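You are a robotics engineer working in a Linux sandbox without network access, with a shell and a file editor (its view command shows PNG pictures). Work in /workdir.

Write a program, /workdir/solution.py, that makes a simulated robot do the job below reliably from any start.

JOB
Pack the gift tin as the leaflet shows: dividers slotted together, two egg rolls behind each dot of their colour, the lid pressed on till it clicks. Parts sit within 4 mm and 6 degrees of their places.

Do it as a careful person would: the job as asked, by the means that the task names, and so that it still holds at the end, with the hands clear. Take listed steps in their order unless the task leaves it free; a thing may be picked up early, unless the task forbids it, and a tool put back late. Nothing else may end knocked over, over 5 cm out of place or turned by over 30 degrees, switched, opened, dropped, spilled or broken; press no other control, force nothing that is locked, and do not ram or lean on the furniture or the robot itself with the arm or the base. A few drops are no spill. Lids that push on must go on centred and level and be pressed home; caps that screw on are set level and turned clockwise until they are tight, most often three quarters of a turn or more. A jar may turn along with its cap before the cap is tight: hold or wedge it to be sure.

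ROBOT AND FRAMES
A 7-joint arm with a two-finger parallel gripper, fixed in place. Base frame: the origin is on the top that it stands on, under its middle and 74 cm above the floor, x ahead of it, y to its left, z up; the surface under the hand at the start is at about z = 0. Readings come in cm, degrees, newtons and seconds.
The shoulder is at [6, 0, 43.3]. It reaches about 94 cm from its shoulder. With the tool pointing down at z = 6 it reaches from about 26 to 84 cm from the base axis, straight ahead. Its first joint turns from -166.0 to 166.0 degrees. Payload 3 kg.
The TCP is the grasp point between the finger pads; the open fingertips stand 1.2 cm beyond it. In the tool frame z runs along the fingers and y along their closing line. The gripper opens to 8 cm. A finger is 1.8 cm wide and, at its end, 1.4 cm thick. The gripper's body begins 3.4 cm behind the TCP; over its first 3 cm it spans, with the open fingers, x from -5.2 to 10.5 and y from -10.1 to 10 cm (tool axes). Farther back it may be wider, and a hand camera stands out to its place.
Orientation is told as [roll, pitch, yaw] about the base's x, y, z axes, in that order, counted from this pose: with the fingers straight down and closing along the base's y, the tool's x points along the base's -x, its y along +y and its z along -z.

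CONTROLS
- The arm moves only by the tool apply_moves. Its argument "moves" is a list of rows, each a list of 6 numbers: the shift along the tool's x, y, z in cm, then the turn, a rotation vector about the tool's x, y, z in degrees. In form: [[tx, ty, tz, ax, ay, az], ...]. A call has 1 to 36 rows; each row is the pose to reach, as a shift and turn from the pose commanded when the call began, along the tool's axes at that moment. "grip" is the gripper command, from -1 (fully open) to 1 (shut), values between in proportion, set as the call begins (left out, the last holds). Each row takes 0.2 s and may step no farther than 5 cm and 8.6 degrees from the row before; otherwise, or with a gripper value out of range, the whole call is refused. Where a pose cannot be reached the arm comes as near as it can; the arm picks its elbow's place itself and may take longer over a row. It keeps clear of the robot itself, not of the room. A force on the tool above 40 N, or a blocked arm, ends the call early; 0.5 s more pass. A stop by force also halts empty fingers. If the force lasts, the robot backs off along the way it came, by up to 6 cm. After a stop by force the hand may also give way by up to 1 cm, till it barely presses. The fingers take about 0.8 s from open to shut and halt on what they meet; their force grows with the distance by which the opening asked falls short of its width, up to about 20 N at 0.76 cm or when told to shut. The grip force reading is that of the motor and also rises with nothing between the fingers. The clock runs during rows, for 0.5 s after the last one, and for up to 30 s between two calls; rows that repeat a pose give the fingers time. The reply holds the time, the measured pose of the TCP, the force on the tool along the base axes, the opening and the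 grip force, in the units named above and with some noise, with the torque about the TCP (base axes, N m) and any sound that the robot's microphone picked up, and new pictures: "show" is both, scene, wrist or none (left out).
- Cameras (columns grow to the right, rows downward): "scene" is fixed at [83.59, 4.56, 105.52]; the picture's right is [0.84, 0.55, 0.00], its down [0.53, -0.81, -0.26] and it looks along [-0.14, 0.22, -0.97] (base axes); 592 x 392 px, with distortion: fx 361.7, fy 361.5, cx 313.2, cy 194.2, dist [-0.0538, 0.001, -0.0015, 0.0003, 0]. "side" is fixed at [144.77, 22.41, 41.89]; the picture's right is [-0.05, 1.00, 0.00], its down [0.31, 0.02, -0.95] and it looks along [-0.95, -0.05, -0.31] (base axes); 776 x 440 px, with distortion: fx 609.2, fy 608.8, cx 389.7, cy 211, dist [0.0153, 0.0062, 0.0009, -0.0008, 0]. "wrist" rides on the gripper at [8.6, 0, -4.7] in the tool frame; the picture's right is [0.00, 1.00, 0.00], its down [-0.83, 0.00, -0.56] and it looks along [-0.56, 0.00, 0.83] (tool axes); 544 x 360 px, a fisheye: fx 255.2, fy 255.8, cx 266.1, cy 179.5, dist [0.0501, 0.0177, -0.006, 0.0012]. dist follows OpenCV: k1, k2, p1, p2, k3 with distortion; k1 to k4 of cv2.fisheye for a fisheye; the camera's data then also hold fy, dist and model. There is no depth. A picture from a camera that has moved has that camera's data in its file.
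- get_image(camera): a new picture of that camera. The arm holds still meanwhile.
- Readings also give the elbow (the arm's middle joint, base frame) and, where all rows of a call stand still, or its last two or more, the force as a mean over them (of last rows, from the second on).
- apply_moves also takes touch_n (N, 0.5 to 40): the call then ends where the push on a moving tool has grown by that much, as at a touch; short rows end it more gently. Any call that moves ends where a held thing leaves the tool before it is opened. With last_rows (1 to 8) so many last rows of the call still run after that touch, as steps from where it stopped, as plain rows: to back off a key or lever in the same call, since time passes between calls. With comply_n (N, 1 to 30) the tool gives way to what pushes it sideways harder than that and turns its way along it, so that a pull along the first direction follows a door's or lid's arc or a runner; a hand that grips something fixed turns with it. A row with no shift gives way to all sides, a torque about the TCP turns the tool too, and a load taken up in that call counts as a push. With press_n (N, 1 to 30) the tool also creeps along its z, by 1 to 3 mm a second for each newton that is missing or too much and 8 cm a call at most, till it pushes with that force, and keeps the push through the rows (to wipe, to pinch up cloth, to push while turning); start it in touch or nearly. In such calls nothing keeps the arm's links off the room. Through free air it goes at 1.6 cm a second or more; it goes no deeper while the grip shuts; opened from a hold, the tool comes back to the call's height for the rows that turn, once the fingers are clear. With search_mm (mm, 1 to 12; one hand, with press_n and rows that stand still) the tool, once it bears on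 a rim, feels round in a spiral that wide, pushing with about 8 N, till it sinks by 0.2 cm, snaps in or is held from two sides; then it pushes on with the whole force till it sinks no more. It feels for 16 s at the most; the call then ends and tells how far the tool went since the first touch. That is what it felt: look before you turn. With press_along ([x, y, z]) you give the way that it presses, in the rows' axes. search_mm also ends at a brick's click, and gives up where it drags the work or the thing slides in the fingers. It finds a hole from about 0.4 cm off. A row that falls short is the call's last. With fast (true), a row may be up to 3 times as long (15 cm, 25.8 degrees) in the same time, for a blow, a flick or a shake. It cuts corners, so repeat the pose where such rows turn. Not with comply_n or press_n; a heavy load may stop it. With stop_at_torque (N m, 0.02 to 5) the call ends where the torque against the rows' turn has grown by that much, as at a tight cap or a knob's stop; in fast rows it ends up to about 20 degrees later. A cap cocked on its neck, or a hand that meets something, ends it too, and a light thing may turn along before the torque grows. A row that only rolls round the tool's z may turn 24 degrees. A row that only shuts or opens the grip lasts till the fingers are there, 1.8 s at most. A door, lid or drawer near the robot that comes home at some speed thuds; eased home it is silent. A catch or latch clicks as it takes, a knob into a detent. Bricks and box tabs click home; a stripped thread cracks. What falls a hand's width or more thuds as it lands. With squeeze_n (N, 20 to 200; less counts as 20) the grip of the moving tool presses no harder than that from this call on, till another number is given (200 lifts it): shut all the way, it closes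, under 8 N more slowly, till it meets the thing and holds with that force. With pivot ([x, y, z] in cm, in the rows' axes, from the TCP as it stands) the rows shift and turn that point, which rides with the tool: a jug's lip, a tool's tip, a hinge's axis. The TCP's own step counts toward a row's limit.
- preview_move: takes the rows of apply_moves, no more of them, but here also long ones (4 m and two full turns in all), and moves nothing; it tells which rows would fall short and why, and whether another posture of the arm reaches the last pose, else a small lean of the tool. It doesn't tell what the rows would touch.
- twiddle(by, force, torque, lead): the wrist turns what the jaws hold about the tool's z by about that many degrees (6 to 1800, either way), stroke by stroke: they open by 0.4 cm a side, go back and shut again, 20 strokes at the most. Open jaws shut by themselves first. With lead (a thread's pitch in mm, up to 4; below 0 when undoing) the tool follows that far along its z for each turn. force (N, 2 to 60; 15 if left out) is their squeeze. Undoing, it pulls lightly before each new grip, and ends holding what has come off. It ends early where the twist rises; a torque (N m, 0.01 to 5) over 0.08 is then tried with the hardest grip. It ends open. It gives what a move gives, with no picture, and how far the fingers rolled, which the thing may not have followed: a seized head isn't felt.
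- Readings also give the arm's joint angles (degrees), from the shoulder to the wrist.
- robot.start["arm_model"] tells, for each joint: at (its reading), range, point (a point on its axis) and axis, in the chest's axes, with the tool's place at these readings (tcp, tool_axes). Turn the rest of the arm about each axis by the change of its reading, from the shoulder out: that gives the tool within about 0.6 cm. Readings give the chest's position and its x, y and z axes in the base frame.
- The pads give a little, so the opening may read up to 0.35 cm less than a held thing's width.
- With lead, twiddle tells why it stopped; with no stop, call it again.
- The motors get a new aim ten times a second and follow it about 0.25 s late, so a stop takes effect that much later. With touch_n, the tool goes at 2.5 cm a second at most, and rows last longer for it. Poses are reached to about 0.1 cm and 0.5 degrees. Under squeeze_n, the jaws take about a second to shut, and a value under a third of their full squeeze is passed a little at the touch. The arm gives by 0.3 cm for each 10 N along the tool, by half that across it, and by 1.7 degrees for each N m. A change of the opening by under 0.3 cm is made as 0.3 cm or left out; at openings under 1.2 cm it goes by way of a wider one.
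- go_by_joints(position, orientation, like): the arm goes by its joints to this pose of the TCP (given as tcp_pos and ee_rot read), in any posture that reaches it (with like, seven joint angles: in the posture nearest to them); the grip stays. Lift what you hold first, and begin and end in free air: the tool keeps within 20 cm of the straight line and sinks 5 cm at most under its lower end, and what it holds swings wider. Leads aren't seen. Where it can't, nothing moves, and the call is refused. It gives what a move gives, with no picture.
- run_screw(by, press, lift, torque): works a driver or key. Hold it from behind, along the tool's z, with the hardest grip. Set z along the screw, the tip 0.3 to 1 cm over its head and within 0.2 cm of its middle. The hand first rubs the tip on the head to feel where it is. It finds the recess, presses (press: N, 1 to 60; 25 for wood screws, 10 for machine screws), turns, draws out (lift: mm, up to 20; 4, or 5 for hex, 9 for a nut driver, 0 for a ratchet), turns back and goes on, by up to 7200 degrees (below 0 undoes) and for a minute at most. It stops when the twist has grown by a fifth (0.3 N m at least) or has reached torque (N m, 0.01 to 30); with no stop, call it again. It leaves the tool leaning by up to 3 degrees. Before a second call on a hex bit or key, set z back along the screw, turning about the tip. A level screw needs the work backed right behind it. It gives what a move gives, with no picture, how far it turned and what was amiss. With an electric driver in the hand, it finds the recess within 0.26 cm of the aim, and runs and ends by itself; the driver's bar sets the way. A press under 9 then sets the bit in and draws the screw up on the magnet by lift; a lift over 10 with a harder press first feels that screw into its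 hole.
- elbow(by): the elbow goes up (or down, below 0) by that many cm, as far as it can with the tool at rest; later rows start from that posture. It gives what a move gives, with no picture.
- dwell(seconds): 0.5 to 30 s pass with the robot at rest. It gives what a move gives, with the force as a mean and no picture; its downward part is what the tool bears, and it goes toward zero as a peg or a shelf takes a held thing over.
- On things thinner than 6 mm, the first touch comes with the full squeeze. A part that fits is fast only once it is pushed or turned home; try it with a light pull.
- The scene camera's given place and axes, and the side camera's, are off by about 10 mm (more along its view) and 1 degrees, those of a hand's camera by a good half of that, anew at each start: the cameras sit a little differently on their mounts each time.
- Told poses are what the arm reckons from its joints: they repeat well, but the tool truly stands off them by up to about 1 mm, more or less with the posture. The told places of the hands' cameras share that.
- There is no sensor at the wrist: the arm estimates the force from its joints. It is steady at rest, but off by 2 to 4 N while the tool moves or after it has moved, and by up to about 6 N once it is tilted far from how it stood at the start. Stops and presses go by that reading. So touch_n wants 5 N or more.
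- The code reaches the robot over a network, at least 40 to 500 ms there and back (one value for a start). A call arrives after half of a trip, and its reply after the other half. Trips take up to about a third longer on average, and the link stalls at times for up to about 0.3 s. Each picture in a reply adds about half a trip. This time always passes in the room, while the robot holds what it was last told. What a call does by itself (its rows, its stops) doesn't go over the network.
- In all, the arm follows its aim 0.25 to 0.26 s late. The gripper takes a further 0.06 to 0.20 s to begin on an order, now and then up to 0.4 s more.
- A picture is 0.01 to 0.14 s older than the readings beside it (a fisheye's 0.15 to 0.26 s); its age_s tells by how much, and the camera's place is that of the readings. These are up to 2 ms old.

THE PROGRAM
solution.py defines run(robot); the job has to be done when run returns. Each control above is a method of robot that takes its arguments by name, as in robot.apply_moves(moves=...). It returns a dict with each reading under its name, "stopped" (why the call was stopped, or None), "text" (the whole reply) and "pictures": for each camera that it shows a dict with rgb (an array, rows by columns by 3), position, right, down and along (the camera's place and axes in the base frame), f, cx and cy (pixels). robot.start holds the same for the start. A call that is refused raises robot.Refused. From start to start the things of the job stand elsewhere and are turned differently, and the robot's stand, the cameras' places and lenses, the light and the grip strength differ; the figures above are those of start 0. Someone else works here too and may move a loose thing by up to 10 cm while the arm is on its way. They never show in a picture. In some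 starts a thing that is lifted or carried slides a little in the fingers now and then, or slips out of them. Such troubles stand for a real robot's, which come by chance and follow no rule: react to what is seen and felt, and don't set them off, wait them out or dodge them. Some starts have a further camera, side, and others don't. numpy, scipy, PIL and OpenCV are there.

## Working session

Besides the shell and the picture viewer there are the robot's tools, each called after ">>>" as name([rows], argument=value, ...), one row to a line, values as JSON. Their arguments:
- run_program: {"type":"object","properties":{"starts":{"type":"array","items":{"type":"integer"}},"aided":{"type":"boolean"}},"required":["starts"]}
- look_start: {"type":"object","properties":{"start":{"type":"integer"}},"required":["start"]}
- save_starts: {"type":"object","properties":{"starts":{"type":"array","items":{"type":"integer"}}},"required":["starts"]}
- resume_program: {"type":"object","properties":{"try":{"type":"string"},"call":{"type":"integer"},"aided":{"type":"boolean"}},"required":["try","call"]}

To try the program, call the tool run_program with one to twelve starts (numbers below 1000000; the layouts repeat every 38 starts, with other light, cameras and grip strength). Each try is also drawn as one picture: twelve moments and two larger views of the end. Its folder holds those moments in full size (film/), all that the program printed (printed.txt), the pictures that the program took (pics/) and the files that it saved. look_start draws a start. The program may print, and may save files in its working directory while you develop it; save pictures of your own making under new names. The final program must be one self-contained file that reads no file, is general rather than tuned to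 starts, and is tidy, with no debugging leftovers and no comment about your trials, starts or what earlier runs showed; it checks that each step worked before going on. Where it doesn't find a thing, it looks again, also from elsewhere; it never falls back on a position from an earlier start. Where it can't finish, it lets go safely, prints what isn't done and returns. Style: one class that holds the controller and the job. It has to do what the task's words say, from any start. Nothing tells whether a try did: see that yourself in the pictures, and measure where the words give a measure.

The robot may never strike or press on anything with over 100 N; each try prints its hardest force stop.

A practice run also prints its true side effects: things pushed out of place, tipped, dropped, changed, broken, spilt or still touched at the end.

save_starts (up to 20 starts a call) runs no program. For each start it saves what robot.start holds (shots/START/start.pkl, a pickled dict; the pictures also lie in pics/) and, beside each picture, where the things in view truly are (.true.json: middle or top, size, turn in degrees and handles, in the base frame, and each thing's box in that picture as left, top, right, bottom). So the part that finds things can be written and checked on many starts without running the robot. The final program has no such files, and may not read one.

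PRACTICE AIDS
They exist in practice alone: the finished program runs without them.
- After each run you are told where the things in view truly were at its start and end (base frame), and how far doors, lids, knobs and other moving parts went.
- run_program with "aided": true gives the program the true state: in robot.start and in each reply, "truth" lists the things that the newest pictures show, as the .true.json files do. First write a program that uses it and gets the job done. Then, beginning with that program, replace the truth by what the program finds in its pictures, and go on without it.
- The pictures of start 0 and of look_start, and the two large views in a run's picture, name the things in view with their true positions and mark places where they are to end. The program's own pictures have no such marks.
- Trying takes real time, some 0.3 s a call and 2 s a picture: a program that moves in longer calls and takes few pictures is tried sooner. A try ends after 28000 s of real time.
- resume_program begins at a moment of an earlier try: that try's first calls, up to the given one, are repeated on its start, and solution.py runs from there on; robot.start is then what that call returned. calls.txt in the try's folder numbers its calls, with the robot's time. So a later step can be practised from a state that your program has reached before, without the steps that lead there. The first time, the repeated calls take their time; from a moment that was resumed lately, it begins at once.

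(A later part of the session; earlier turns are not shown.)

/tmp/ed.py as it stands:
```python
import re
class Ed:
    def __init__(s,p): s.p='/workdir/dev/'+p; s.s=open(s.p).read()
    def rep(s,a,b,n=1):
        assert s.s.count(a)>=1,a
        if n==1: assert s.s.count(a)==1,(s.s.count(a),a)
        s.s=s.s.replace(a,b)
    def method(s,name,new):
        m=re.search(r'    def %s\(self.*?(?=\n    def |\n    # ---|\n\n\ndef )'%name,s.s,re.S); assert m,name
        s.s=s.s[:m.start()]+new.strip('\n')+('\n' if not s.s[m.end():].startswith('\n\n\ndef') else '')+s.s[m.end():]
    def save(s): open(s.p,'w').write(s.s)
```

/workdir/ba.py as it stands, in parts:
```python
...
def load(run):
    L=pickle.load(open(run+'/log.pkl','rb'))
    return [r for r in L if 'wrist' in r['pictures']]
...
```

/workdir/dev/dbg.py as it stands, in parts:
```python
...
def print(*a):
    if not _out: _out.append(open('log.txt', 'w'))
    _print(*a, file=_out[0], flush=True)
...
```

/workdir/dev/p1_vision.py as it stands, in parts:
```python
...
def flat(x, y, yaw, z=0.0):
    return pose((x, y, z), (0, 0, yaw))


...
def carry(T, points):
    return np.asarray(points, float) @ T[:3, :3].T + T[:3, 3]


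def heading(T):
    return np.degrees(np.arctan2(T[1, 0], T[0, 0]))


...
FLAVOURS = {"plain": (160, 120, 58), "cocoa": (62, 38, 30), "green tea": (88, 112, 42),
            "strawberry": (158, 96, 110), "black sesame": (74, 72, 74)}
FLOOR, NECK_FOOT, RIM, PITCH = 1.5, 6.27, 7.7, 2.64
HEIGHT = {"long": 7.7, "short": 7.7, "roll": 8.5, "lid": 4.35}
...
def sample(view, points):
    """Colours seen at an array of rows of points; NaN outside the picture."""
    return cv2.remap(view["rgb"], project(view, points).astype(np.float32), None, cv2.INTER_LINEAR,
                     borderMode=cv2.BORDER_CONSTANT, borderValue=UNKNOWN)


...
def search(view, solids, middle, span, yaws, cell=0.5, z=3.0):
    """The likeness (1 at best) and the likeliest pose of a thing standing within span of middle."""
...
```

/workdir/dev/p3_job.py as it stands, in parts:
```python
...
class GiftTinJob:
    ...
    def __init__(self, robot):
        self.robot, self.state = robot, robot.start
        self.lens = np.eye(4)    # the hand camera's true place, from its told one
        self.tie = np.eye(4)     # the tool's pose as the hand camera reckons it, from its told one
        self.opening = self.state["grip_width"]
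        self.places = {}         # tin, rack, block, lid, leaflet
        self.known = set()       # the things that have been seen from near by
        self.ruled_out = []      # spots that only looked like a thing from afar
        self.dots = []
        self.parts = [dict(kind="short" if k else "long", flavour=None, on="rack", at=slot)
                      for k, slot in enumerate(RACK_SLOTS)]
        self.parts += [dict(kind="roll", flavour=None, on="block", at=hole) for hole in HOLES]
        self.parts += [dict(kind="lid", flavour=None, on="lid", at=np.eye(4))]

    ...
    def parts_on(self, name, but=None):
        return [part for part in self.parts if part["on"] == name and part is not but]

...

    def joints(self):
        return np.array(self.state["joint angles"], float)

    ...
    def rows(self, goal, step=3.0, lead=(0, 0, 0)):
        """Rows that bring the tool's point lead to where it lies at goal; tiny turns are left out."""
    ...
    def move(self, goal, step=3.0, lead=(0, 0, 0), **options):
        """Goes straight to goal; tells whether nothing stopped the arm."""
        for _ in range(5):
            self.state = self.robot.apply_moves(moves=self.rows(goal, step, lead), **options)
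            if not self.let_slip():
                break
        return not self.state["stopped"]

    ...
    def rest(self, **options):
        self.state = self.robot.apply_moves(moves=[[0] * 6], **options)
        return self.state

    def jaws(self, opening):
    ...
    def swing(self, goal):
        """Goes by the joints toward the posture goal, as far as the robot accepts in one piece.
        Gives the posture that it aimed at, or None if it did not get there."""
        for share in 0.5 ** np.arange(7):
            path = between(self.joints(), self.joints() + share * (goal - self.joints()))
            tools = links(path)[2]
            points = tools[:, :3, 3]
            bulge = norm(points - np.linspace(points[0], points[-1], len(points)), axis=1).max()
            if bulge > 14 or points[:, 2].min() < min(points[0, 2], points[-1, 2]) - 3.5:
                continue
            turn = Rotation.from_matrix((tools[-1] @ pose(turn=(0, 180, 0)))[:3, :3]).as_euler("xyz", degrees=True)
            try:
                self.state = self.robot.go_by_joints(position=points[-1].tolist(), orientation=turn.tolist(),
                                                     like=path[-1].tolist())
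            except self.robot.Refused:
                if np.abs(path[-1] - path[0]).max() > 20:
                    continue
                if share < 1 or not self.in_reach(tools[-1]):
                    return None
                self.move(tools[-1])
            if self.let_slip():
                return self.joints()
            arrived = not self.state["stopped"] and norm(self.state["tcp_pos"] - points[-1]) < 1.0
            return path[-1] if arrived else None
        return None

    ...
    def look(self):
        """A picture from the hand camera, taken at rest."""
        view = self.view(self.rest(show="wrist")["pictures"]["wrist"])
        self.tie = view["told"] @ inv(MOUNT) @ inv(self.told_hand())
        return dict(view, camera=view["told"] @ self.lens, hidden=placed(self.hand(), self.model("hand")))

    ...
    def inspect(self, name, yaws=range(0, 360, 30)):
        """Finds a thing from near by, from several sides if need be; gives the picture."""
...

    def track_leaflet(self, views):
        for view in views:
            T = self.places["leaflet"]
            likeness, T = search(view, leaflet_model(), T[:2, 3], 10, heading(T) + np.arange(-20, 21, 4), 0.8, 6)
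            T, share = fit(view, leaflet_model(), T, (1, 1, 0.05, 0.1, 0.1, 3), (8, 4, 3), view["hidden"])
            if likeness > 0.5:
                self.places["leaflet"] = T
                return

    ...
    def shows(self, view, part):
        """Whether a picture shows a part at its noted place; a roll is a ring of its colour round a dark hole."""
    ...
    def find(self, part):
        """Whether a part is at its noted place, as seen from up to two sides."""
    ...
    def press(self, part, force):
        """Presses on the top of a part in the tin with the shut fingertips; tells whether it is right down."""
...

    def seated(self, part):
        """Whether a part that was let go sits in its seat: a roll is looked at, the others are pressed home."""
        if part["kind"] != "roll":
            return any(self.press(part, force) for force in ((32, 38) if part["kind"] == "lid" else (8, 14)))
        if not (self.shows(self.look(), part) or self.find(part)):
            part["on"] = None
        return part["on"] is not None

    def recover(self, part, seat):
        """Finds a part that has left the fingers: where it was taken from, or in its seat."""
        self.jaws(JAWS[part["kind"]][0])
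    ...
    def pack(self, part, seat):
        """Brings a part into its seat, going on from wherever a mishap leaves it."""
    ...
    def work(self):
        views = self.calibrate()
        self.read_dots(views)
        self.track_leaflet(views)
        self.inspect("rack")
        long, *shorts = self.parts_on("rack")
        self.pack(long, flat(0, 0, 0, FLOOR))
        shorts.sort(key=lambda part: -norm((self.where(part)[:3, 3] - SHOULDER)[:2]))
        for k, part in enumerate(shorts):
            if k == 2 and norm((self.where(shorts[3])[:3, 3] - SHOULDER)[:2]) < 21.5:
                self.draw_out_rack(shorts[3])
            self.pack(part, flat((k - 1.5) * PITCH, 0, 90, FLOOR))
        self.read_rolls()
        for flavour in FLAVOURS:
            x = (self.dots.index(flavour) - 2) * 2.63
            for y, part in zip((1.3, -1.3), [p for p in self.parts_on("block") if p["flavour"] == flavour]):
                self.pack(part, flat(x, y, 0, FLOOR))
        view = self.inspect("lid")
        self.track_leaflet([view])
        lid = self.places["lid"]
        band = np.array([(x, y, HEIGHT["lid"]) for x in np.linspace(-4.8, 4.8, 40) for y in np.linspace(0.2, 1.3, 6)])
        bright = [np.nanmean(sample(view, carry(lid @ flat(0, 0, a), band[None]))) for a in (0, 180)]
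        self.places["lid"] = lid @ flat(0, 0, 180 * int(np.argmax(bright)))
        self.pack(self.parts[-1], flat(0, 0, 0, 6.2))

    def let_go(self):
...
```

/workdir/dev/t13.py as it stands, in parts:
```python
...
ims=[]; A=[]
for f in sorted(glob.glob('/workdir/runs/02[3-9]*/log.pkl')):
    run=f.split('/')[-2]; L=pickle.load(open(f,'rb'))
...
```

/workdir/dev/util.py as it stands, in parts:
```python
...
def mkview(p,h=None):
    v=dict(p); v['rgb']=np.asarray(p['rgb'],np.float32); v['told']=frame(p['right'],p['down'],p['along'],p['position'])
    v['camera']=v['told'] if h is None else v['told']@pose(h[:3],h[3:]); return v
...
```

View /workdir/runs/029_start29/film.png

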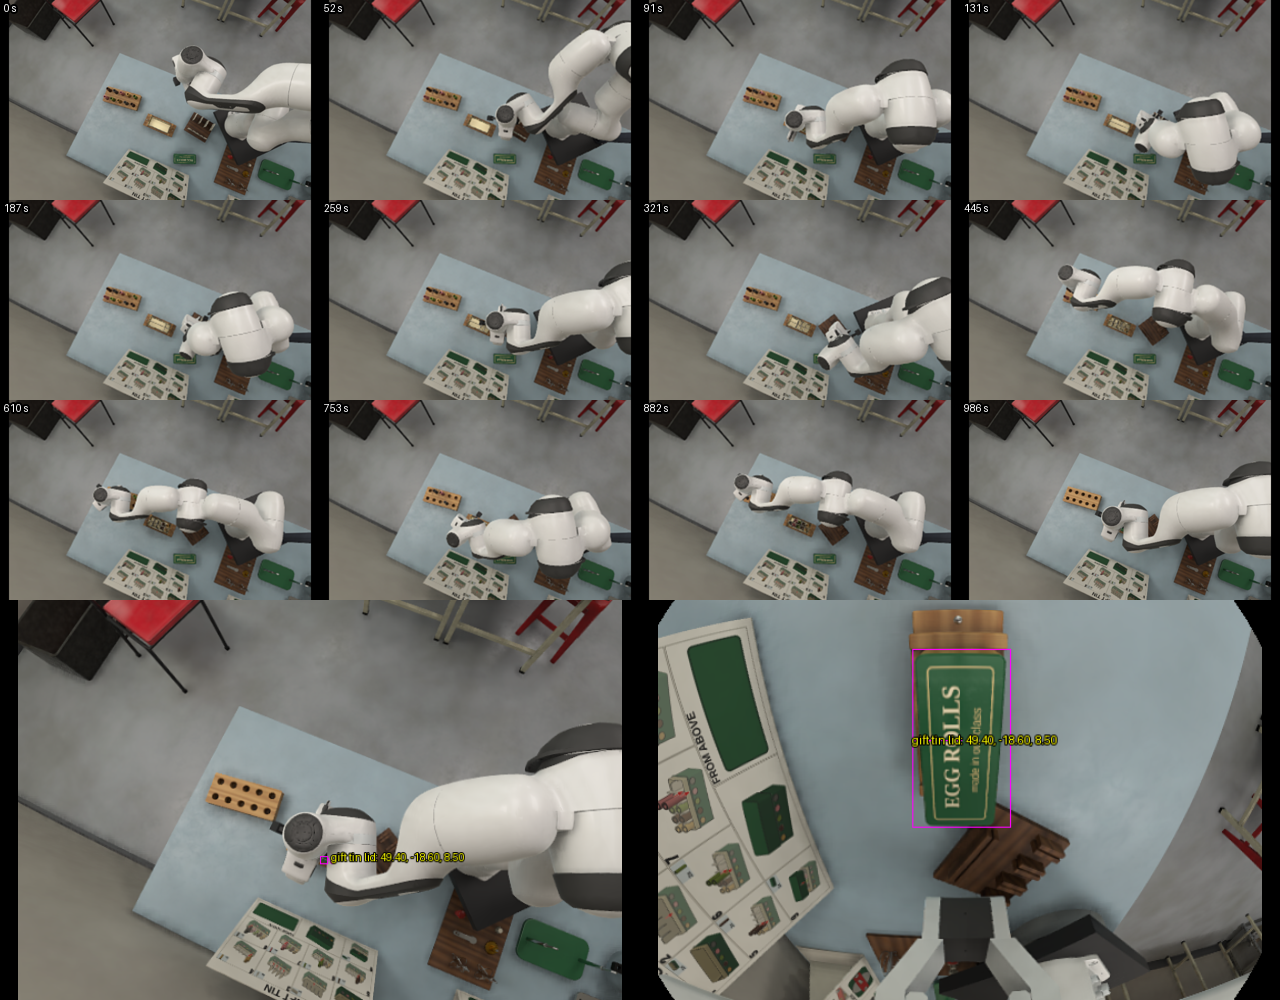

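```bash
cd /workdir; cat > dev/moved.py <<'E'
import pickle,glob,sys,numpy as np
for f in sorted(glob.glob('/workdir/runs/%s*/trace.pkl'%sys.argv[1])):
    T=pickle.load(open(f,'rb')); first={}; out=[]; seen=set()
    for r in T:
        tr=r.get('truth') or []
        for t in tr:
            k=t['name']; c=np.array(t['centre'])
            if k not in first: first[k]=[]
        if r is T[0] or not any(first.values()):
            for t in tr: first[t['name']].append(np.array(t['centre']))
            continue
        for t in tr:
            c=np.array(t['centre']); k=t['name']
            if not first[k] : first[k].append(c)
            if c[2]<5.25 and min(np.linalg.norm(c-p) for p in first[k])>0.8:
                first[k].append(c); 
                if len(first[k])>{'short divider':4}.get(k,2 if 'egg' in k else 1): out.append((r['n'],k[:9],c.tolist(),t['tilt']))
    print(f[14:25],len(T),out[:3])
E
python dev/moved.py '0' | grep -v '\[\]' | cut -c1-260; grep -l "RECOVER" runs/*/log.txt | tr '\n' ' '; ls runs | wc -l
```

```text
019_start27 390 [(395, 'plain egg', [16.2, -28.1, 5.1], 0), (395, 'cocoa egg', [22.4, -25.0, 5.1], 0), (395, 'green tea', [17.2, -23.7, 5.1], 0)]
022_start27 198 [(223, 'plain egg', [29.7, 1.6, 2.4], 111)]
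022_start37 249 [(262, 'cocoa egg', [47.6, 35.6, 1.0], 90)]
023_start21 479 [(139, 'short div', [22.8, 7.8, 5.1], 3), (140, 'short div', [27.1, 7.5, 5.1], 0)]
023_start29 327 [(128, 'short div', [24.6, -2.3, 5.1], 0), (128, 'short div', [25.6, -6.4, 5.1], 0)]
026_start27 209 [(242, 'short div', [27.1, 18.2, 2.4], 90)]
026_start30 543 [(122, 'short div', [20.7, 13.6, 5.1], 0), (122, 'short div', [24.4, 11.6, 5.1], 0)]
026_start5/ 740 [(124, 'short div', [27.6, 5.1, 5.1], 0), (124, 'short div', [30.5, 8.2, 5.1], 0)]
027_start30 546 [(130, 'short div', [20.6, 13.6, 5.1], 0), (130, 'short div', [24.4, 11.7, 5.1], 0), (588, 'gift tin ', [18.6, 32.9, 2.2], 0)]
028_start37 518 [(522, 'gift tin ', [25.2, 38.0, 2.2], 0)]
029_start12 517 [(119, 'short div', [19.9, 16.3, 5.1], 0), (119, 'short div', [24.0, 15.4, 5.1], 0)]
029_start24 552 [(122, 'short div', [18.9, 17.5, 5.1], 0), (122, 'short div', [23.0, 16.3, 5.1], 0)]
029_start29 520 [(128, 'short div', [24.6, -2.4, 5.1], 0), (128, 'short div', [25.7, -6.4, 5.1], 0)]
runs/022_start11/log.txt runs/022_start16/log.txt runs/022_start24/log.txt runs/022_start27/log.txt runs/022_start3/log.txt runs/022_start31/log.txt runs/022_start37/log.txt runs/023_start16/log.txt runs/023_start29/log.txt runs/026_start16/log.txt runs/026_start30/log.txt runs/026_start31/log.txt runs/026_start5/log.txt runs/028_start37/log.txt 72
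```

```bash
cd /workdir; grep -h "flavours" runs/02[6-9]*/log.txt | awk 'NF==7' | cut -c1-45 | sort | uniq -c | sort -rn | head -3; python - <<'E'
import pickle,glob
print({tuple(pickle.load(open(f,'rb'))[-1]['dots']) for f in glob.glob('/workdir/runs/02[6-9]*/log.pkl')})
E
cd /tmp; cat > e6.py <<'E'
from ed import Ed
e=Ed('p3_job.py')
e.rep('''        self.dots = []
''','''        self.dots = []           # their flavours, from left to right
        self.clicked = False
''')
e.rep('''    def joints(self):''','''    def command(self, control, **arguments):
        """Gives an order and keeps the reply."""
        self.state = control(**arguments)
        self.clicked |= "snap" in str(self.state.get("heard"))
        return self.state

    def joints(self):''')
e.rep('self.state = self.robot.apply_moves(moves=self.rows(goal, step, lead), **options)','self.command(self.robot.apply_moves, moves=self.rows(goal, step, lead), **options)')
e.rep('''        self.state = self.robot.apply_moves(moves=[[0] * 6], **options)
        return self.state
''','''        return self.command(self.robot.apply_moves, moves=[[0] * 6], **options)
''')
e.rep('''                self.state = self.robot.go_by_joints(position=points[-1].tolist(), orientation=turn.tolist(),
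                                                     like=path[-1].tolist())
''','''                self.command(self.robot.go_by_joints, position=points[-1].tolist(), orientation=turn.tolist(),
                             like=path[-1].tolist())
''')
e.method('seated','''    def seated(self, part):
        """Whether a part that was let go sits in its seat: a roll is looked at, the others are pressed home."""
        if part["kind"] == "lid":
            return any(self.press(part, force) and self.clicked for force in (32, 38))
        if part["kind"] != "roll":
            return any(self.press(part, force) for force in (8, 14))
        if not (self.shows(self.look(), part) or self.find(part)):
            part["on"] = None
        return part["on"] is not None
''')
e.rep('''        for flavour in FLAVOURS:
            x = (self.dots.index(flavour) - 2) * 2.63
            for y, part in zip((1.3, -1.3), [p for p in self.parts_on("block") if p["flavour"] == flavour]):
                self.pack(part, flat(x, y, 0, FLOOR))
        view = self.inspect("lid")
        self.track_leaflet([view])
        lid = self.places["lid"]
        band = np.array([(x, y, HEIGHT["lid"]) for x in np.linspace(-4.8, 4.8, 40) for y in np.linspace(0.2, 1.3, 6)])
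        bright = [np.nanmean(sample(view, carry(lid @ flat(0, 0, a), band[None]))) for a in (0, 180)]
        self.places["lid"] = lid @ flat(0, 0, 180 * int(np.argmax(bright)))
        self.pack(self.parts[-1], flat(0, 0, 0, 6.2))
''','''        for k, flavour in enumerate(self.dots):
            for y, part in zip((1.3, -1.3), [p for p in self.parts_on("block") if p["flavour"] == flavour]):
                self.pack(part, flat((k - 2) * PITCH, y, 0, FLOOR))
        self.read_lid()
        self.pack(self.parts[-1], flat(0, 0, 0, 6.2))
''')
e.rep('''    def track_leaflet(self''','''    def read_lid(self):
        """Finds the lid and which way round it lies: its large lettering is on the far half."""
        view = self.inspect("lid")
        self.track_leaflet([view])
        lid = self.places["lid"]
        band = np.array([(x, y, HEIGHT["lid"]) for x in np.linspace(-4.8, 4.8, 40) for y in np.linspace(0.2, 1.3, 6)])
        bright = [np.nanmean(sample(view, carry(lid @ flat(0, 0, a), band[None]))) for a in (0, 180)]
        self.places["lid"] = lid @ flat(0, 0, 180 * int(np.argmax(bright)))

    def track_leaflet(self''')
e.save()
E
python e6.py; cd /workdir/dev; cat > t15.py <<'E'
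from r3 import *
import glob,re
for f in sorted(glob.glob('/workdir/runs/02[3-9]*/log.pkl')):
    run=f.split('/')[-2]; L=pickle.load(open(f,'rb')); m=re.search(r'\[#(\d+) t\d+\] TAKE lid',open(f.replace('.pkl','.txt')).read())
    if not m: continue
    n=int(m.group(1)); R=[r for r in L if r['n']<=n][-1]; N=[r for r in L if r['n']>n][0]; lid=N['places']['lid']; tr=[t for t in N['truth'] if 'lid' in t['name']][0]
    out=[]
    for r in (R,N):
        v=mkview(r['pic']); v['camera']=v['told']@r['lens']
        band = np.array([[(x, y, HEIGHT["lid"]) for x in np.linspace(-4.8, 4.8, 120)] for y in np.linspace(0.2, 1.3, 8)])
        S=[sample(v, carry(lid @ flat(0, 0, a), band)) for a in (0,180)]
        out.append([round(float(np.nanmean(s))) for s in S]+[round(float(np.nanmean(np.nanstd(s[...,0]-cv2.blur(s[...,0],(25,1)),1)))) for s in S])
    print(run,round((heading(lid)-tr['yaw']+90)%360-90),out)
E
timeout 300 python t15.py
```

```text
     37    flavours ['pl', 'co', 'gr', 'st', 'bl'] 0.
     10    flavours ['st', 'pl', 'bl', 'gr', 'co'] 0.
      7    flavours ['st', 'pl', 'gr', 'bl', 'co'] 0.
{('plain', 'cocoa', 'green tea', 'strawberry', 'black sesame')}
023_start21 0 [[75, 59, 28, 11], [79, 64, 36, 12]]
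023_start3 0 [[97, 67, 41, 8], [96, 65, 52, 11]]
026_start11 0 [[106, 70, 42, 8], [107, 75, 56, 12]]
027_start11 0 [[111, 74, 45, 9], [101, 71, 53, 12]]
027_start16 0 [[95, 62, 25, 5], [91, 58, 37, 7]]
027_start30 0 [[88, 61, 33, 11], [80, 56, 36, 10]]
027_start31 0 [[97, 72, 34, 7], [95, 81, 34, 9]]
028_start19 0 [[91, 60, 34, 7], [90, 68, 40, 7]]
028_start22 -1 [[83, 55, 26, 6], [84, 59, 35, 8]]
028_start27 0 [[97, 67, 34, 7], [96, 84, 36, 7]]
028_start37 1 [[87, 66, 34, 7], [118, 103, 34, 11]]
028_start6 0 [[101, 69, 39, 8], [95, 65, 48, 9]]
028_start8 0 [[84, 60, 37, 8], [87, 79, 37, 11]]
029_start12 0 [[96, 65, 32, 10], [134, 116, 26, 8]]
029_start13 0 [[97, 66, 36, 7], [94, 65, 47, 10]]
029_start14 0 [[91, 61, 37, 7], [88, 60, 44, 9]]
029_start24 0 [[116, 92, 41, 10], [171, 109, 39, 11]]
029_start26 0 [[97, 70, 42, 8], [153, 133, 34, 14]]
029_start29 0 [[65, 41, 25, 5], [76, 50, 40, 8]]
029_start35 0 [[104, 67, 48, 10], [105, 68, 58, 13]]
029_start7 1 [[101, 71, 42, 9], [102, 85, 48, 11]]
```

```bash
cd /workdir; wc -l dev/p*.py; cat dev/build.sh; cat dev/p3_job.py
```

```text
  391 dev/p1_vision.py
  121 dev/p2_arm.py
  772 dev/p3_job.py
 1284 total
#!/bin/bash
cd /workdir
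if [ "$1" = final ]; then cat dev/p[0-9]_*.py > solution.py; else cat dev/p[0-9]_*.py dev/dbg.py > solution.py; [ -n "$1" ] && cat "$1" >> solution.py; fi
python -c "import ast;ast.parse(open('solution.py').read())" && wc -l solution.py
# ---------------------------------------------------------------- the job

# Jaw openings: on the way to a part, and to let go of it.
JAWS = {"long": (1.8, 1.3), "short": (1.8, 1.3), "roll": (3.4, 3.0), "lid": (8, 8)}
# How far a thing may be expected to stand off: shifts along its axes, then turns about them.
ON_TABLE, IN_STAND = (0.8, 0.8, 0.08, 0.15, 0.15, 3), (0.2, 0.2, 0.08, 0.15, 0.15, 0.6)
# Steps along and across a part by which it is tried aside when it does not go into its seat.
NUDGES = {"long": (0.15, 0.2), "short": (0.45, 0.1), "roll": (0.2, 0.2), "lid": (0.15, 0.15)}
CARRY_HEIGHT = 12.5
NAMES = {"long": "long divider", "short": "short divider", "roll": "roll", "lid": "lid"}


class GiftTinJob:
    """Finds the things, moves the arm and packs the tin. A step that cannot go on raises RuntimeError."""

    def __init__(self, robot):
        self.robot, self.state = robot, robot.start
        self.lens = np.eye(4)    # the hand camera's true place, from its told one
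        self.tie = np.eye(4)     # the tool's pose as the hand camera reckons it, from its told one
        self.opening = self.state["grip_width"]
        self.places = {}         # tin, rack, block, lid, leaflet
        self.known = set()       # the things that have been seen from near by
        self.ruled_out = []      # spots that only looked like a thing from afar
        self.dots = []           # their flavours, from left to right
        self.clicked = False
        self.parts = [dict(kind="short" if k else "long", flavour=None, on="rack", at=slot)
                      for k, slot in enumerate(RACK_SLOTS)]
        self.parts += [dict(kind="roll", flavour=None, on="block", at=hole) for hole in HOLES]
        self.parts += [dict(kind="lid", flavour=None, on="lid", at=np.eye(4))]

    # ------------------------------------------------------------ what is where

    def where(self, part):
        return (self.hand() if part["on"] == "hand" else self.places[part["on"]]) @ part["at"]

    def parts_on(self, name, but=None):
        return [part for part in self.parts if part["on"] == name and part is not but]

    def model(self, name, but=None):
        """A thing's solids in its own frame, with the parts that it holds."""
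        solids = {"tin": tin_model, "rack": rack_model, "block": block_model, "leaflet": leaflet_model,
                  "lid": list, "hand": lambda: finger_model(self.state["grip_width"])}[name]()
        if name == "tin":
            solids += dots_model(self.dots)
        for part in self.parts_on(name, but):
            solids += placed(part["at"], part_model(part["kind"], part["flavour"]))
        return solids

    def obstacles(self, but=None):
        shapes = {"tin": [(10.3, 4.2, (0, 4)), (6.8, 2.75, (0, RIM)), (200, (36, 60), (0, 150))],
                  "rack": [(8, (-3.5, 10.4), (0, 3.4))], "block": [(12, 5.3, (0, 4))], "lid": [],
                  "leaflet": [(21, (14, 17), (0, 25))]}
        found = [obstacle(T, *shape) for name, T in self.places.items() if name != but for shape in shapes[name]]
        if "leaflet" in self.places:
            found.append(obstacle(self.places["leaflet"] @ LEAFLET_FACE, 21, (0, 30.4), (-3, 0)))
        else:
            found.append(obstacle(pose(), 200, 200, (0, 24)))
        for part in self.parts:
            if part["on"] in self.places and part["on"] != but:
                (x, y), r = HALF[part["kind"]], 0.5 * (part["kind"] == "roll")
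                found.append(obstacle(self.where(part), x - r, y - r, (r, HEIGHT[part["kind"]] - r), r))
        return found

    # ------------------------------------------------------------ moving

    def command(self, control, **arguments):
        """Gives an order and keeps the reply."""
        self.state = control(**arguments)
        self.clicked |= "snap" in str(self.state.get("heard"))
        return self.state

    def joints(self):
        return np.array(self.state["joint angles"], float)

    def told_hand(self):
        T = pose(self.state["tcp_pos"])
        T[:3, :3] = Rotation.from_euler("xyz", self.state["ee_rot"], degrees=True).as_matrix()
        return T @ pose(turn=(0, 180, 0))

    def hand(self):
        return self.tie @ self.told_hand()

    def rows(self, goal, step=3.0, lead=(0, 0, 0)):
        """Rows that bring the tool's point lead to where it lies at goal; tiny turns are left out."""
        hand = self.hand()
        turn = six(inv(hand) @ goal)[3:]
        turn *= norm(turn) > 0.45
        shift = (carry(goal, lead) - carry(hand @ pose(turn=turn), lead)) @ hand[:3, :3]
        n = int(np.clip(np.ceil(max(norm(shift) / step, norm(turn) / 7)), 1, 35))
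        return [(np.r_[shift, turn] * min(k + 1, n) / n).tolist() for k in range(n + 1)]

    def let_slip(self):
        """Whether the last call was cut short for a held thing's leaving; a light grip often only seems to."""
        return "left the tool" in (self.state["stopped"] or "")

    def move(self, goal, step=3.0, lead=(0, 0, 0), **options):
        """Goes straight to goal; tells whether nothing stopped the arm."""
        for _ in range(5):
            self.command(self.robot.apply_moves, moves=self.rows(goal, step, lead), **options)
            if not self.let_slip():
                break
        return not self.state["stopped"]

    def settle(self, goal, lead=(0, 0, 0), within=0.05):
        """Goes to goal and corrects until the point lead is there."""
        for k in range(4):
            if not self.move(goal, 0.6 if k else 2.0, lead):
                return False
            if norm((carry(goal, lead) - carry(self.hand(), lead))[:2]) < within:
                break
        return norm(carry(goal, lead) - carry(self.hand(), lead)) < 0.3

    def in_reach(self, *goals):
        """Whether the arm, from its present posture, can follow straight lines through these poses."""
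        rows = [self.rows(goal)[-1] for goal in goals]
        return "would fall short" not in self.robot.preview_move(moves=rows)

    def rest(self, **options):
        return self.command(self.robot.apply_moves, moves=[[0] * 6], **options)

    def jaws(self, opening):
        if opening != self.opening:
            self.rest(grip=1 - opening / 4)
            self.opening = opening

    def squeeze(self):
        """The grip force; a small one is read several times over."""
        force = self.state["gripper_force"]
        return force if force > 1.0 else np.mean([force] + [self.rest()["gripper_force"] for _ in range(3)])

    def grip(self, kind):
        """Shuts on a part. The jaws would crush a roll if asked for a millimetre under its width, so they
        stop short of it and are then asked for a small change, which they make as their least step."""
        if kind != "roll":
            self.rest(grip=1, squeeze_n=200 if kind in ("long", "short") else 20)
            self.opening = self.rest()["grip_width"]
            return
        short_of = 2.155
        for _ in range(4):
            self.jaws(short_of)
            width = self.state["grip_width"]
            for change in (0.19, 0.22, 0.25, 0.28):
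                if self.state["grip_width"] > width - 0.1:
                    self.jaws(width - change)
            if self.squeeze() > 0.55:
                return
            short_of = width - 0.1
            self.jaws(2.7)

    def holding(self, kind):
        least, most = {"lid": (5.3, 6.2), "roll": (1.5, 2.05)}.get(kind, (0.06, 0.45))
        return least < self.state["grip_width"] < most and self.squeeze() > 0.3

    def stances(self, low, high):
        """Costs and joint angles of unlike postures at pose high from which the arm gets down to low."""
        a, b = postures(low), postures(high)
        if len(a) == 0 or len(b) == 0:
            return []
        change = np.abs(b[:, None] - a).max(2)
        cost = (strain(a) + (change / 50) ** 2).min(1) + strain(b) + np.abs(b - self.joints()).max(1) / 150
        obstacles = self.obstacles()
        cost[np.minimum(arm_gaps(b, obstacles), arm_gaps(a, obstacles)[change.argmin(1)]) < 1.0] = np.inf
        found = []
        while len(found) < 3 and np.isfinite(cost.min()):
            k = cost.argmin()
            found.append((cost[k] + len(found), b[k]))
            cost[np.abs(b - b[k]).max(1) < 30] = np.inf
        return found

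    def route(self, goal):
        """Postures that lead to the posture goal, with ample room if that can be had; None if none do."""
        obstacles = self.obstacles()
        balls = [HAND_BALLS, finger_balls(self.opening)]
        for part in self.parts_on("hand"):
            balls.append(np.c_[carry(part["at"], part_balls(part["kind"])[:, :3]), part_balls(part["kind"])[:, 3]])

        def gap(q):
            return np.minimum(hand_gaps(links(q)[2], np.vstack(balls), obstacles), arm_gaps(q, obstacles))

        def detours(q):
            T = links(q)[2][0]
            outward = unit((T[:3, 3] - SHOULDER) * (1, 1, 0))
            found = [(0, [])]
            for up, out in ((5, 0), (5, 8), (12, 0), (12, -10), (12, 14), (22, 8), (26, -5)):
                near = postures(pose(outward * out + (0, 0, up)) @ T)
                if len(near):
                    found.append((np.hypot(up, out) + 4, [near[norm(near - q, axis=1).argmin()]]))
            return found

        start = self.joints()
        ends = gap([start, goal])
        pairs = sorted(itertools.product(detours(start), detours(goal)), key=lambda p: p[0][0] + p[1][0])
        aside = np.linspace(start, goal, 600) + np.random.default_rng(0).normal(0, 12, (600, 7))
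        upright = links(aside)[2][:, 2, 2] < links([start, goal])[2][:, 2, 2].max() + 0.12
        aside = aside[upright & (strain(aside) < strain([start, goal]).max() + 1) & (gap(aside) > 6)]
        best = (0.0, None)
        for via in [first + last for (_, first), (_, last) in pairs] + [[q] for q in aside[:120]]:
            stops = [start, *via, goal]
            path = np.vstack([between(a, b) for a, b in zip(stops, stops[1:])])
            points = links(path)[2][:, :3, 3]
            gone = np.r_[0, np.cumsum(norm(np.diff(points, axis=0), axis=1))]
            least, ample = [np.minimum(most, np.minimum(ends[0] + gone * slope, ends[1] + (gone[-1] - gone) * slope) - 0.6)
                            for most, slope in ((2.0, 0.06), (5.5, 0.2))]
            room = gap(path)
            if (room > ample).all():
                return stops[1:]
            if (room > least).all() and 10 + (room - ample).min() > best[0]:
                best = (10 + (room - ample).min(), stops[1:])
        return best[1]

    def swing(self, goal):
        """Goes by the joints toward the posture goal, as far as the robot accepts in one piece.
        Gives the posture that it aimed at, or None if it did not get there."""
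        for share in 0.5 ** np.arange(7):
            path = between(self.joints(), self.joints() + share * (goal - self.joints()))
            tools = links(path)[2]
            points = tools[:, :3, 3]
            bulge = norm(points - np.linspace(points[0], points[-1], len(points)), axis=1).max()
            if bulge > 14 or points[:, 2].min() < min(points[0, 2], points[-1, 2]) - 3.5:
                continue
            turn = Rotation.from_matrix((tools[-1] @ pose(turn=(0, 180, 0)))[:3, :3]).as_euler("xyz", degrees=True)
            try:
                self.command(self.robot.go_by_joints, position=points[-1].tolist(), orientation=turn.tolist(),
                             like=path[-1].tolist())
            except self.robot.Refused:
                if np.abs(path[-1] - path[0]).max() > 20:
                    continue
                if share < 1 or not self.in_reach(tools[-1]):
                    return None
                self.move(tools[-1])
            if self.let_slip():
                return self.joints()
            arrived = not self.state["stopped"] and norm(self.state["tcp_pos"] - points[-1]) < 1.0
            return path[-1] if arrived else None
        return None

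    def travel(self, goal):
        """Goes to the posture goal; plans anew whenever the arm takes another posture than the planned one."""
        stops = self.route(goal)
        for _ in range(30):
            aim = self.swing(stops[0]) if stops else None
            if aim is None:
                return False
            if np.allclose(aim, goal):
                return True
            if np.abs(self.joints() - aim).max() > 6:
                stops = self.route(goal)
            elif np.allclose(aim, stops[0]):
                stops.pop(0)
        return False

    # ------------------------------------------------------------ looking

    def view(self, picture):
        told = frame(picture["right"], picture["down"], picture["along"], picture["position"])
        return dict(picture, rgb=np.asarray(picture["rgb"], np.float32), told=told, camera=told, hidden=[])

    def look(self):
        """A picture from the hand camera, taken at rest."""
        view = self.view(self.rest(show="wrist")["pictures"]["wrist"])
        self.tie = view["told"] @ inv(MOUNT) @ inv(self.told_hand())
        return dict(view, camera=view["told"] @ self.lens, hidden=placed(self.hand(), self.model("hand")))

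    def look_at(self, point, yaws, distance, tilts=(0, 12, 25), aside=0.0):
        """A picture of a point from the handiest of these directions; None if there is none."""
        back = -carry(MOUNT, (aside, 0, distance))
        tools = [downward(point, yaw, tilt) @ pose(back) for yaw in yaws for tilt in tilts]
        room = hand_gaps(tools, np.vstack([HAND_BALLS, finger_balls(self.opening)]), self.obstacles())
        ways = [way for T, gap in zip(tools, room) if gap > 3 for way in self.stances(T, T)]
        for cost, q in sorted(ways, key=lambda way: way[0])[:4]:
            if self.travel(q):
                return self.look()
        return None

    def spot(self, view):
        """Notes the rough places of the things that are still missing and that this picture shows."""
        eye = view["camera"][:3, 3]
        span = max(0.13 * eye[2], 8)
        ticks = np.arange(-40, 111, 2 * span), np.arange(-110, 111, 2 * span)
        spots = [p for p in itertools.product(*ticks) if norm(p) < 100 + span and norm(p - eye[:2]) < 1.3 * eye[2]]
        for name, least, z, turn in (("block", 0.68, 4, 180), ("rack", 0.76, 3, 360), ("tin", 0.55, 4, 180),
                                     ("leaflet", 0.56, 8, 360), ("lid", 0.55, 4, 180)):
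            if name in self.places or {"leaflet": "tin", "lid": "leaflet"}.get(name, name) not in [*self.places, name]:
                continue
            if name == "leaflet":
< truncated lines 295-501 >
...it.
        The best come first, but postures like one that was offered before come last."""
        obstacles = self.obstacles()
        found = []
        for k, (low, lift) in enumerate(zip(lows, lifts)):
            column = [raised(low, z) for z in np.linspace(0, lift, 4)]
            gap = hand_gaps(column, HAND_BALLS, obstacles).min()
            if gap > 0.2 and (fingers is None or hand_gaps(column, finger_balls(fingers), obstacles).min() > 0.1):
                a, b = postures(low), postures(column[-1])
                if len(a) and len(b) and np.isfinite(costs[k]):
                    extra = costs[k] + 4 * max(1.2 - gap, 0)
                    found.append((extra + strain(a).min() + (strain(b) + np.abs(b - self.joints()).max(1) / 150).min(),
                                  k, column[-1]))
        offered, spare = [], []
        for _, k, high in sorted(found, key=lambda way: way[0]):
            for n, (_, q) in enumerate(self.stances(lows[k], high)):
                if n or any(np.abs(q - other)[:6].max() < 5 and abs(q - other)[6] < 50 for other in offered):
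                    spare.append((k, q))
                else:
                    offered.append(q)
                    yield k, q
        yield from spare

    def ways_in(self, kind, grasp, seat):
        """Ways to bring a part, held by this grasp, to its seat: its pose there and the posture over it."""
        seats, lows, way_down = self.releases(kind, grasp, seat)
        for k, q in self.ways(lows, [way_down] * len(lows), [0] * len(lows), None):
            yield seats[k], q

    def onward_cost(self, kind, grasp, seat):
        """How awkward it is at best to bring a part, held by this grasp, to its seat."""
        _, lows, way_down = self.releases(kind, grasp, seat)
        return min(sum(least_strain(tuple(T.round(3).ravel())) for T in pair) for pair in zip(lows, raised(lows, way_down)))

    def take(self, part, seat):
        """Takes a part from its place and lifts it; it stays noted there if it has moved or is missed."""
        kind, name = part["kind"], part["on"]
        costs, grasps = zip(*[(cost + self.onward_cost(kind, G, seat), G) for cost, G in self.grasps(kind)])
        source, lift = self.where(part), CARRY_HEIGHT - 1.0 - part["at"][2, 3]
        self.jaws(JAWS[kind][0])
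        ways = self.ways([source @ G for G in grasps], [lift] * len(grasps), costs, self.opening)
        for k, q in itertools.islice(((k, q) for k, q in ways if next(self.ways_in(kind, grasps[k], seat), None)), 16):
            grasp = grasps[k]
            if self.travel(q) and self.in_reach(source @ grasp, raised(source @ grasp, lift)):
                break
        else:
            raise RuntimeError(f"there is no way to reach a {NAMES[kind]}")
        if not self.still_there(name, self.look()):
            return
        goal = self.where(part) @ grasp
        if not (self.settle(raised(goal, HEIGHT[kind] - grasp[2, 3] + 2.2), within=0.1)
                and self.move(goal, 0.5, touch_n=8) and self.settle(goal)):
            self.move(raised(self.hand(), lift))
            return
        at = inv(self.hand()) @ self.where(part)
        if kind == "roll":
            at = at @ flat(0, 0, heading(inv(self.where(part)) @ self.hand() @ pose(turn=(0, 180, 0))))
        across = np.array((0, np.sign(at[1, 1]), 0))
        part.update(home=(name, part["at"]), taken=(q, goal))
        self.grip(kind)
        part.update(on="hand", at=frame(np.cross(across, at[:3, 2]), across, at[:3, 2] * (1, 0, 1), at[:3, 3] * (1, 0, 1)))
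        top = raised(self.hand(), lift)
        if not (self.holding(kind) and self.move(raised(self.hand(), 3.5), 0.5) and self.move(top, 1.5)
                and self.holding(kind)):
            self.jaws(JAWS[kind][0])
            part["on"] = None
            self.move(top)

    def in_hand(self, part, view):
        """Measures how a divider or the lid sits in the fingers."""
        pads = pose(inv(part["at"])[:3, 3])
        solids, guess = placed(inv(pads), part_model(part["kind"])), self.where(part) @ pads
        others = placed(self.hand(), self.model("hand", part)) + placed(self.places["tin"], self.model("tin"))
        if part["kind"] == "lid":
            slides = itertools.product(np.arange(-3, 4) * 0.45, (0,), np.arange(-4, 1) * 0.45)
            T, share = best_fit(view, solids, guess, slides, (0.5, 0.2, 0.6, 1.0, 6, 1.0), (12, 6, 3, 1.5), others)
        else:
            T, share = fit(view, solids, guess, (0.02, 0.2, 0.02, 1.0, 0.2, 1.0), (3, 1.5), others)
        if share > 0.35:
            part["at"] = inv(self.hand()) @ T @ inv(pads)

    def lower(self, part, S):
        """Lowers the held part into the seat S; tells whether it went in."""
        kind = part["kind"]
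        grasp, foot = inv(part["at"]), part["at"][:3, 3]
        goal = self.places["tin"] @ S @ grasp
        mouth = {"long": RIM, "lid": RIM}.get(kind, 9.2) - S[2, 3]
        last = self.release_lift(kind, grasp)
        if not self.settle(raised(goal, 11.0 - S[2, 3]), foot):
            return False
        for height in (mouth + 0.4, mouth - 1.0, (mouth - 1.0 + last) / 2, last):
            if not self.move(raised(goal, height), 0.4, foot, touch_n=7):
                depth = mouth - (self.where(part) - self.places["tin"] @ S)[2, 3]
                return self.holding(kind) and depth > {"lid": 0.5, "long": 3.0}.get(kind, 2.5)
        return self.holding(kind)

    def put(self, part, seat):
        """Carries the held part to the tin, lowers it into its seat and lets go."""
        kind = part["kind"]
        for S, q in itertools.islice(self.ways_in(kind, inv(part["at"]), seat), 8):
            low = raised(self.places["tin"] @ S @ inv(part["at"]), self.release_lift(kind, inv(part["at"])))
            if self.travel(q) and self.in_reach(low) or not self.holding(kind):
                break
        else:
            raise RuntimeError(f"there is no way to bring a {NAMES[kind]} to the tin")
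        above = self.hand()
        for steps in ((0, 0), (0, 0), (1, 0), (-1, 0), (0, 1), (0, -1), (2, 0), (-2, 0), (0, 2), (0, -2)):
            if not self.holding(kind):
                break
            view = self.look()
            if not self.still_there("tin", view):
                return
            if kind != "roll":
                self.in_hand(part, view)
            if self.lower(part, S @ flat(*np.multiply(steps, NUDGES[kind]), 0)):
                self.jaws(JAWS[kind][1])
                part.update(on="tin", at=S)
                self.move(raised(self.hand(), (above - self.hand())[2, 3]), 2.0)
                return
            self.move(raised(self.hand(), (above - self.hand())[2, 3]), 1.0)
        if self.holding(kind):
            raise RuntimeError(f"a {NAMES[kind]} does not go into its place")
        part["on"] = None

    def shows(self, view, part):
        """Whether a picture shows a part at its noted place; a roll is a ring of its colour round a dark hole."""
        T, name = self.where(part), part["on"]
        if part["kind"] != "roll":
            others = view["hidden"] + placed(self.places[name], self.model(name, part))
            return fit(view, part_model(part["kind"]), T, (0.05, 0.05, 0.3, 1, 1, 1), (4, 2), others)[1] > 0.28
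        middles = np.array([(x, y, HEIGHT["roll"]) for x, y in itertools.product(np.linspace(-0.5, 0.5, 11), repeat=2)])
        ring, hole = [tones(sample(view, carry(T, middles[:, None] + r * CIRCLE))) for r in (0.7, 0.22)]
        contrast = np.percentile(ring[..., 0], 20, axis=1) - np.percentile(hole[..., 0], 70, axis=1)
        misfit = norm(np.median(ring, 1) - tones(part["colour"]), axis=1)
        return bool(((contrast > 0.3) & (misfit < 0.35)).any())

    def find(self, part):
        """Whether a part is at its noted place, as seen from up to two sides."""
        for sides in ((45, 225), (135, 315)):
            point = carry(self.where(part), (0, 0, HEIGHT[part["kind"]] - 1))
            yaws = heading(self.where(part)) + np.add.outer(sides, (-20, 0, 20)).ravel()
            view = self.look_at(point, yaws, 20) or self.look()
            self.track(part["on"], view)
            if self.shows(view, part):
                return True
        return False

    def press(self, part, force):
        """Presses on the top of a part in the tin with the shut fingertips; tells whether it is right down."""
        self.jaws(0)
        point = carry(self.where(part), (0, 0, HEIGHT[part["kind"]] + 1.2))
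        lows = [downward(point, heading(self.places["tin"]) + yaw, tilt) for tilt in (0, 8) for yaw in range(0, 360, 45)]
        for k, q in itertools.islice(self.ways(lows, [6] * 16, [0] * 8 + [3] * 8, None), 8):
            if self.travel(q) and self.in_reach(lows[k]):
                if not self.still_there("tin", self.look()):
                    return False
                self.settle(raised(lows[k], 4), within=0.1)
                self.move(raised(lows[k], -1.2), 0.25, touch_n=force)
                height = (self.hand() - lows[k])[2, 3]
                self.move(raised(lows[k], 6), 2.0)
                return abs(height) < 0.3
        raise RuntimeError("there is no way to press on the tin")

    def seated(self, part):
        """Whether a part that was let go sits in its seat: a roll is looked at, the others are pressed home."""
        if part["kind"] == "lid":
            return any(self.press(part, force) and self.clicked for force in (32, 38))
        if part["kind"] != "roll":
            return any(self.press(part, force) for force in (8, 14))
        if not (self.shows(self.look(), part) or self.find(part)):
            part["on"] = None
        return part["on"] is not None

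    def recover(self, part, seat):
        """Finds a part that has left the fingers: where it was taken from, or in its seat."""
        self.jaws(JAWS[part["kind"]][0])
        for part["on"], part["at"] in (part["home"], ("tin", seat)):
            if self.find(part):
                return
        part["on"] = None
        raise RuntimeError(f"a {NAMES[part['kind']]} was lost")

    def pack(self, part, seat):
        """Brings a part into its seat, going on from wherever a mishap leaves it."""
        for _ in range(16):
            if part["on"] is None:
                self.recover(part, seat)
            elif part["on"] == "hand":
                self.put(part, seat)
            elif part["on"] != "tin":
                self.take(part, seat)
            elif self.seated(part):
                part["done"] = True
                return
        raise RuntimeError(f"a {NAMES[part['kind']]} could not be seated")

    def rack_shift(self, part):
        """The slide of the rack, by under 4.3 cm and clear of all else, that eases the reach to a part most."""
        rack, others = self.places["rack"], STAND[1:] + self.obstacles(but="rack")
        outline = np.array([(x, y, 2) for x in np.linspace(-8, 8, 17) for y in np.linspace(-3.5, 10.4, 15)])

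        def slide(by):
            return RACK_SLOTS[0] @ flat(*by) @ inv(RACK_SLOTS[0])

        def remoteness(by):
            line = carry(rack @ slide(by) @ part["at"], [(-15, 0, 0), (0, 0, 0), (15, 0, 0)])
            far = norm((line - SHOULDER)[:, :2], axis=1)
            return far[1] + far.max()

        def room(by):
            return gaps(np.c_[carry(rack @ slide(by), outline), np.zeros(len(outline))], others)

        least = min(room((0, 0, 0)) - 0.1, 1.5)
        slides = [np.array(by) for by in itertools.product(np.arange(-6, 6.1, 0.5), np.arange(-4, 4.1, 0.5), range(-22, 23, 11))
                  if norm(carry(slide(by) - np.eye(4), [(0, 0, 0), (0, 3.5, 0)]), axis=1).max() < 4.3]
        return next(slide(by) for by in sorted(slides, key=remoteness, reverse=True)
                    if all(room(by * share) > least for share in np.linspace(1, 0.15, 7)))

    def draw_out_rack(self, part):
        """Slides the rack a little by its empty holder, so that a divider close by the robot comes into reach."""
        rack, shift, others = self.places["rack"], self.rack_shift(part), self.obstacles(but="rack")
        costs, grasps = zip(*[(tilt / 15, RACK_SLOTS[0] @ downward((x, 0, 1.7), yaw, tilt))
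                              for x in (-4, -2, 0, 2, 4) for yaw in (0, 180) for tilt in (0, 10, 20, 30)])
        self.jaws(3.6)
        for k, q in itertools.islice(self.ways([rack @ G for G in grasps], [9] * len(grasps), costs, None), 12):
            end = rack @ shift @ grasps[k]
            if (hand_gaps([end], HAND_BALLS, others)[0] > 1 and self.travel(q)
                    and self.in_reach(rack @ grasps[k], end, raised(end, 9))):
                break
        else:
            return
        if self.still_there("rack", self.look()):
            rack, grasp = self.places["rack"], grasps[k]
            if self.settle(raised(rack @ grasp, 3), within=0.1) and self.move(rack @ grasp, 0.5, touch_n=8):
                self.grip("rack")
                self.move(raised(rack @ shift @ grasp, 0.05), 0.4, touch_n=12)
                self.places["rack"] = self.hand() @ inv(grasp)
                self.jaws(3.6)
            self.move(raised(self.hand(), 9))
            self.inspect("rack")

    def work(self):
        views = self.calibrate()
        self.read_dots(views)
        self.track_leaflet(views)
        self.inspect("rack")
        long, *shorts = self.parts_on("rack")
        self.pack(long, flat(0, 0, 0, FLOOR))
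        shorts.sort(key=lambda part: -norm((self.where(part)[:3, 3] - SHOULDER)[:2]))
        for k, part in enumerate(shorts):
            if k == 2 and norm((self.where(shorts[3])[:3, 3] - SHOULDER)[:2]) < 21.5:
                self.draw_out_rack(shorts[3])
            self.pack(part, flat((k - 1.5) * PITCH, 0, 90, FLOOR))
        self.read_rolls()
        for k, flavour in enumerate(self.dots):
            for y, part in zip((1.3, -1.3), [p for p in self.parts_on("block") if p["flavour"] == flavour]):
                self.pack(part, flat((k - 2) * PITCH, y, 0, FLOOR))
        self.read_lid()
        self.pack(self.parts[-1], flat(0, 0, 0, 6.2))

    def let_go(self):
        """Sets a part that is still held back where it was taken, or else down where the hand is."""
        for part in self.parts_on("hand"):
            posture, low = part["taken"]
            if not (self.travel(posture) and self.settle(raised(low, (self.hand() - low)[2, 3]))):
                low = raised(self.hand(), -self.where(part)[2, 3])
            self.move(low, 0.5, touch_n=6)
            self.jaws(JAWS[part["kind"]][0])

    def run(self):
        try:
            self.work()
        except (RuntimeError, self.robot.Refused) as trouble:
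            self.let_go()
            left = [f"{part['flavour'] or ''} {NAMES[part['kind']]}".strip() for part in self.parts if "done" not in part]
            print(f"Not done, as {trouble}. Still to be packed: {', '.join(left)}.")
        self.move(raised(self.hand(), 8))


def run(robot):
    GiftTinJob(robot).run()
```

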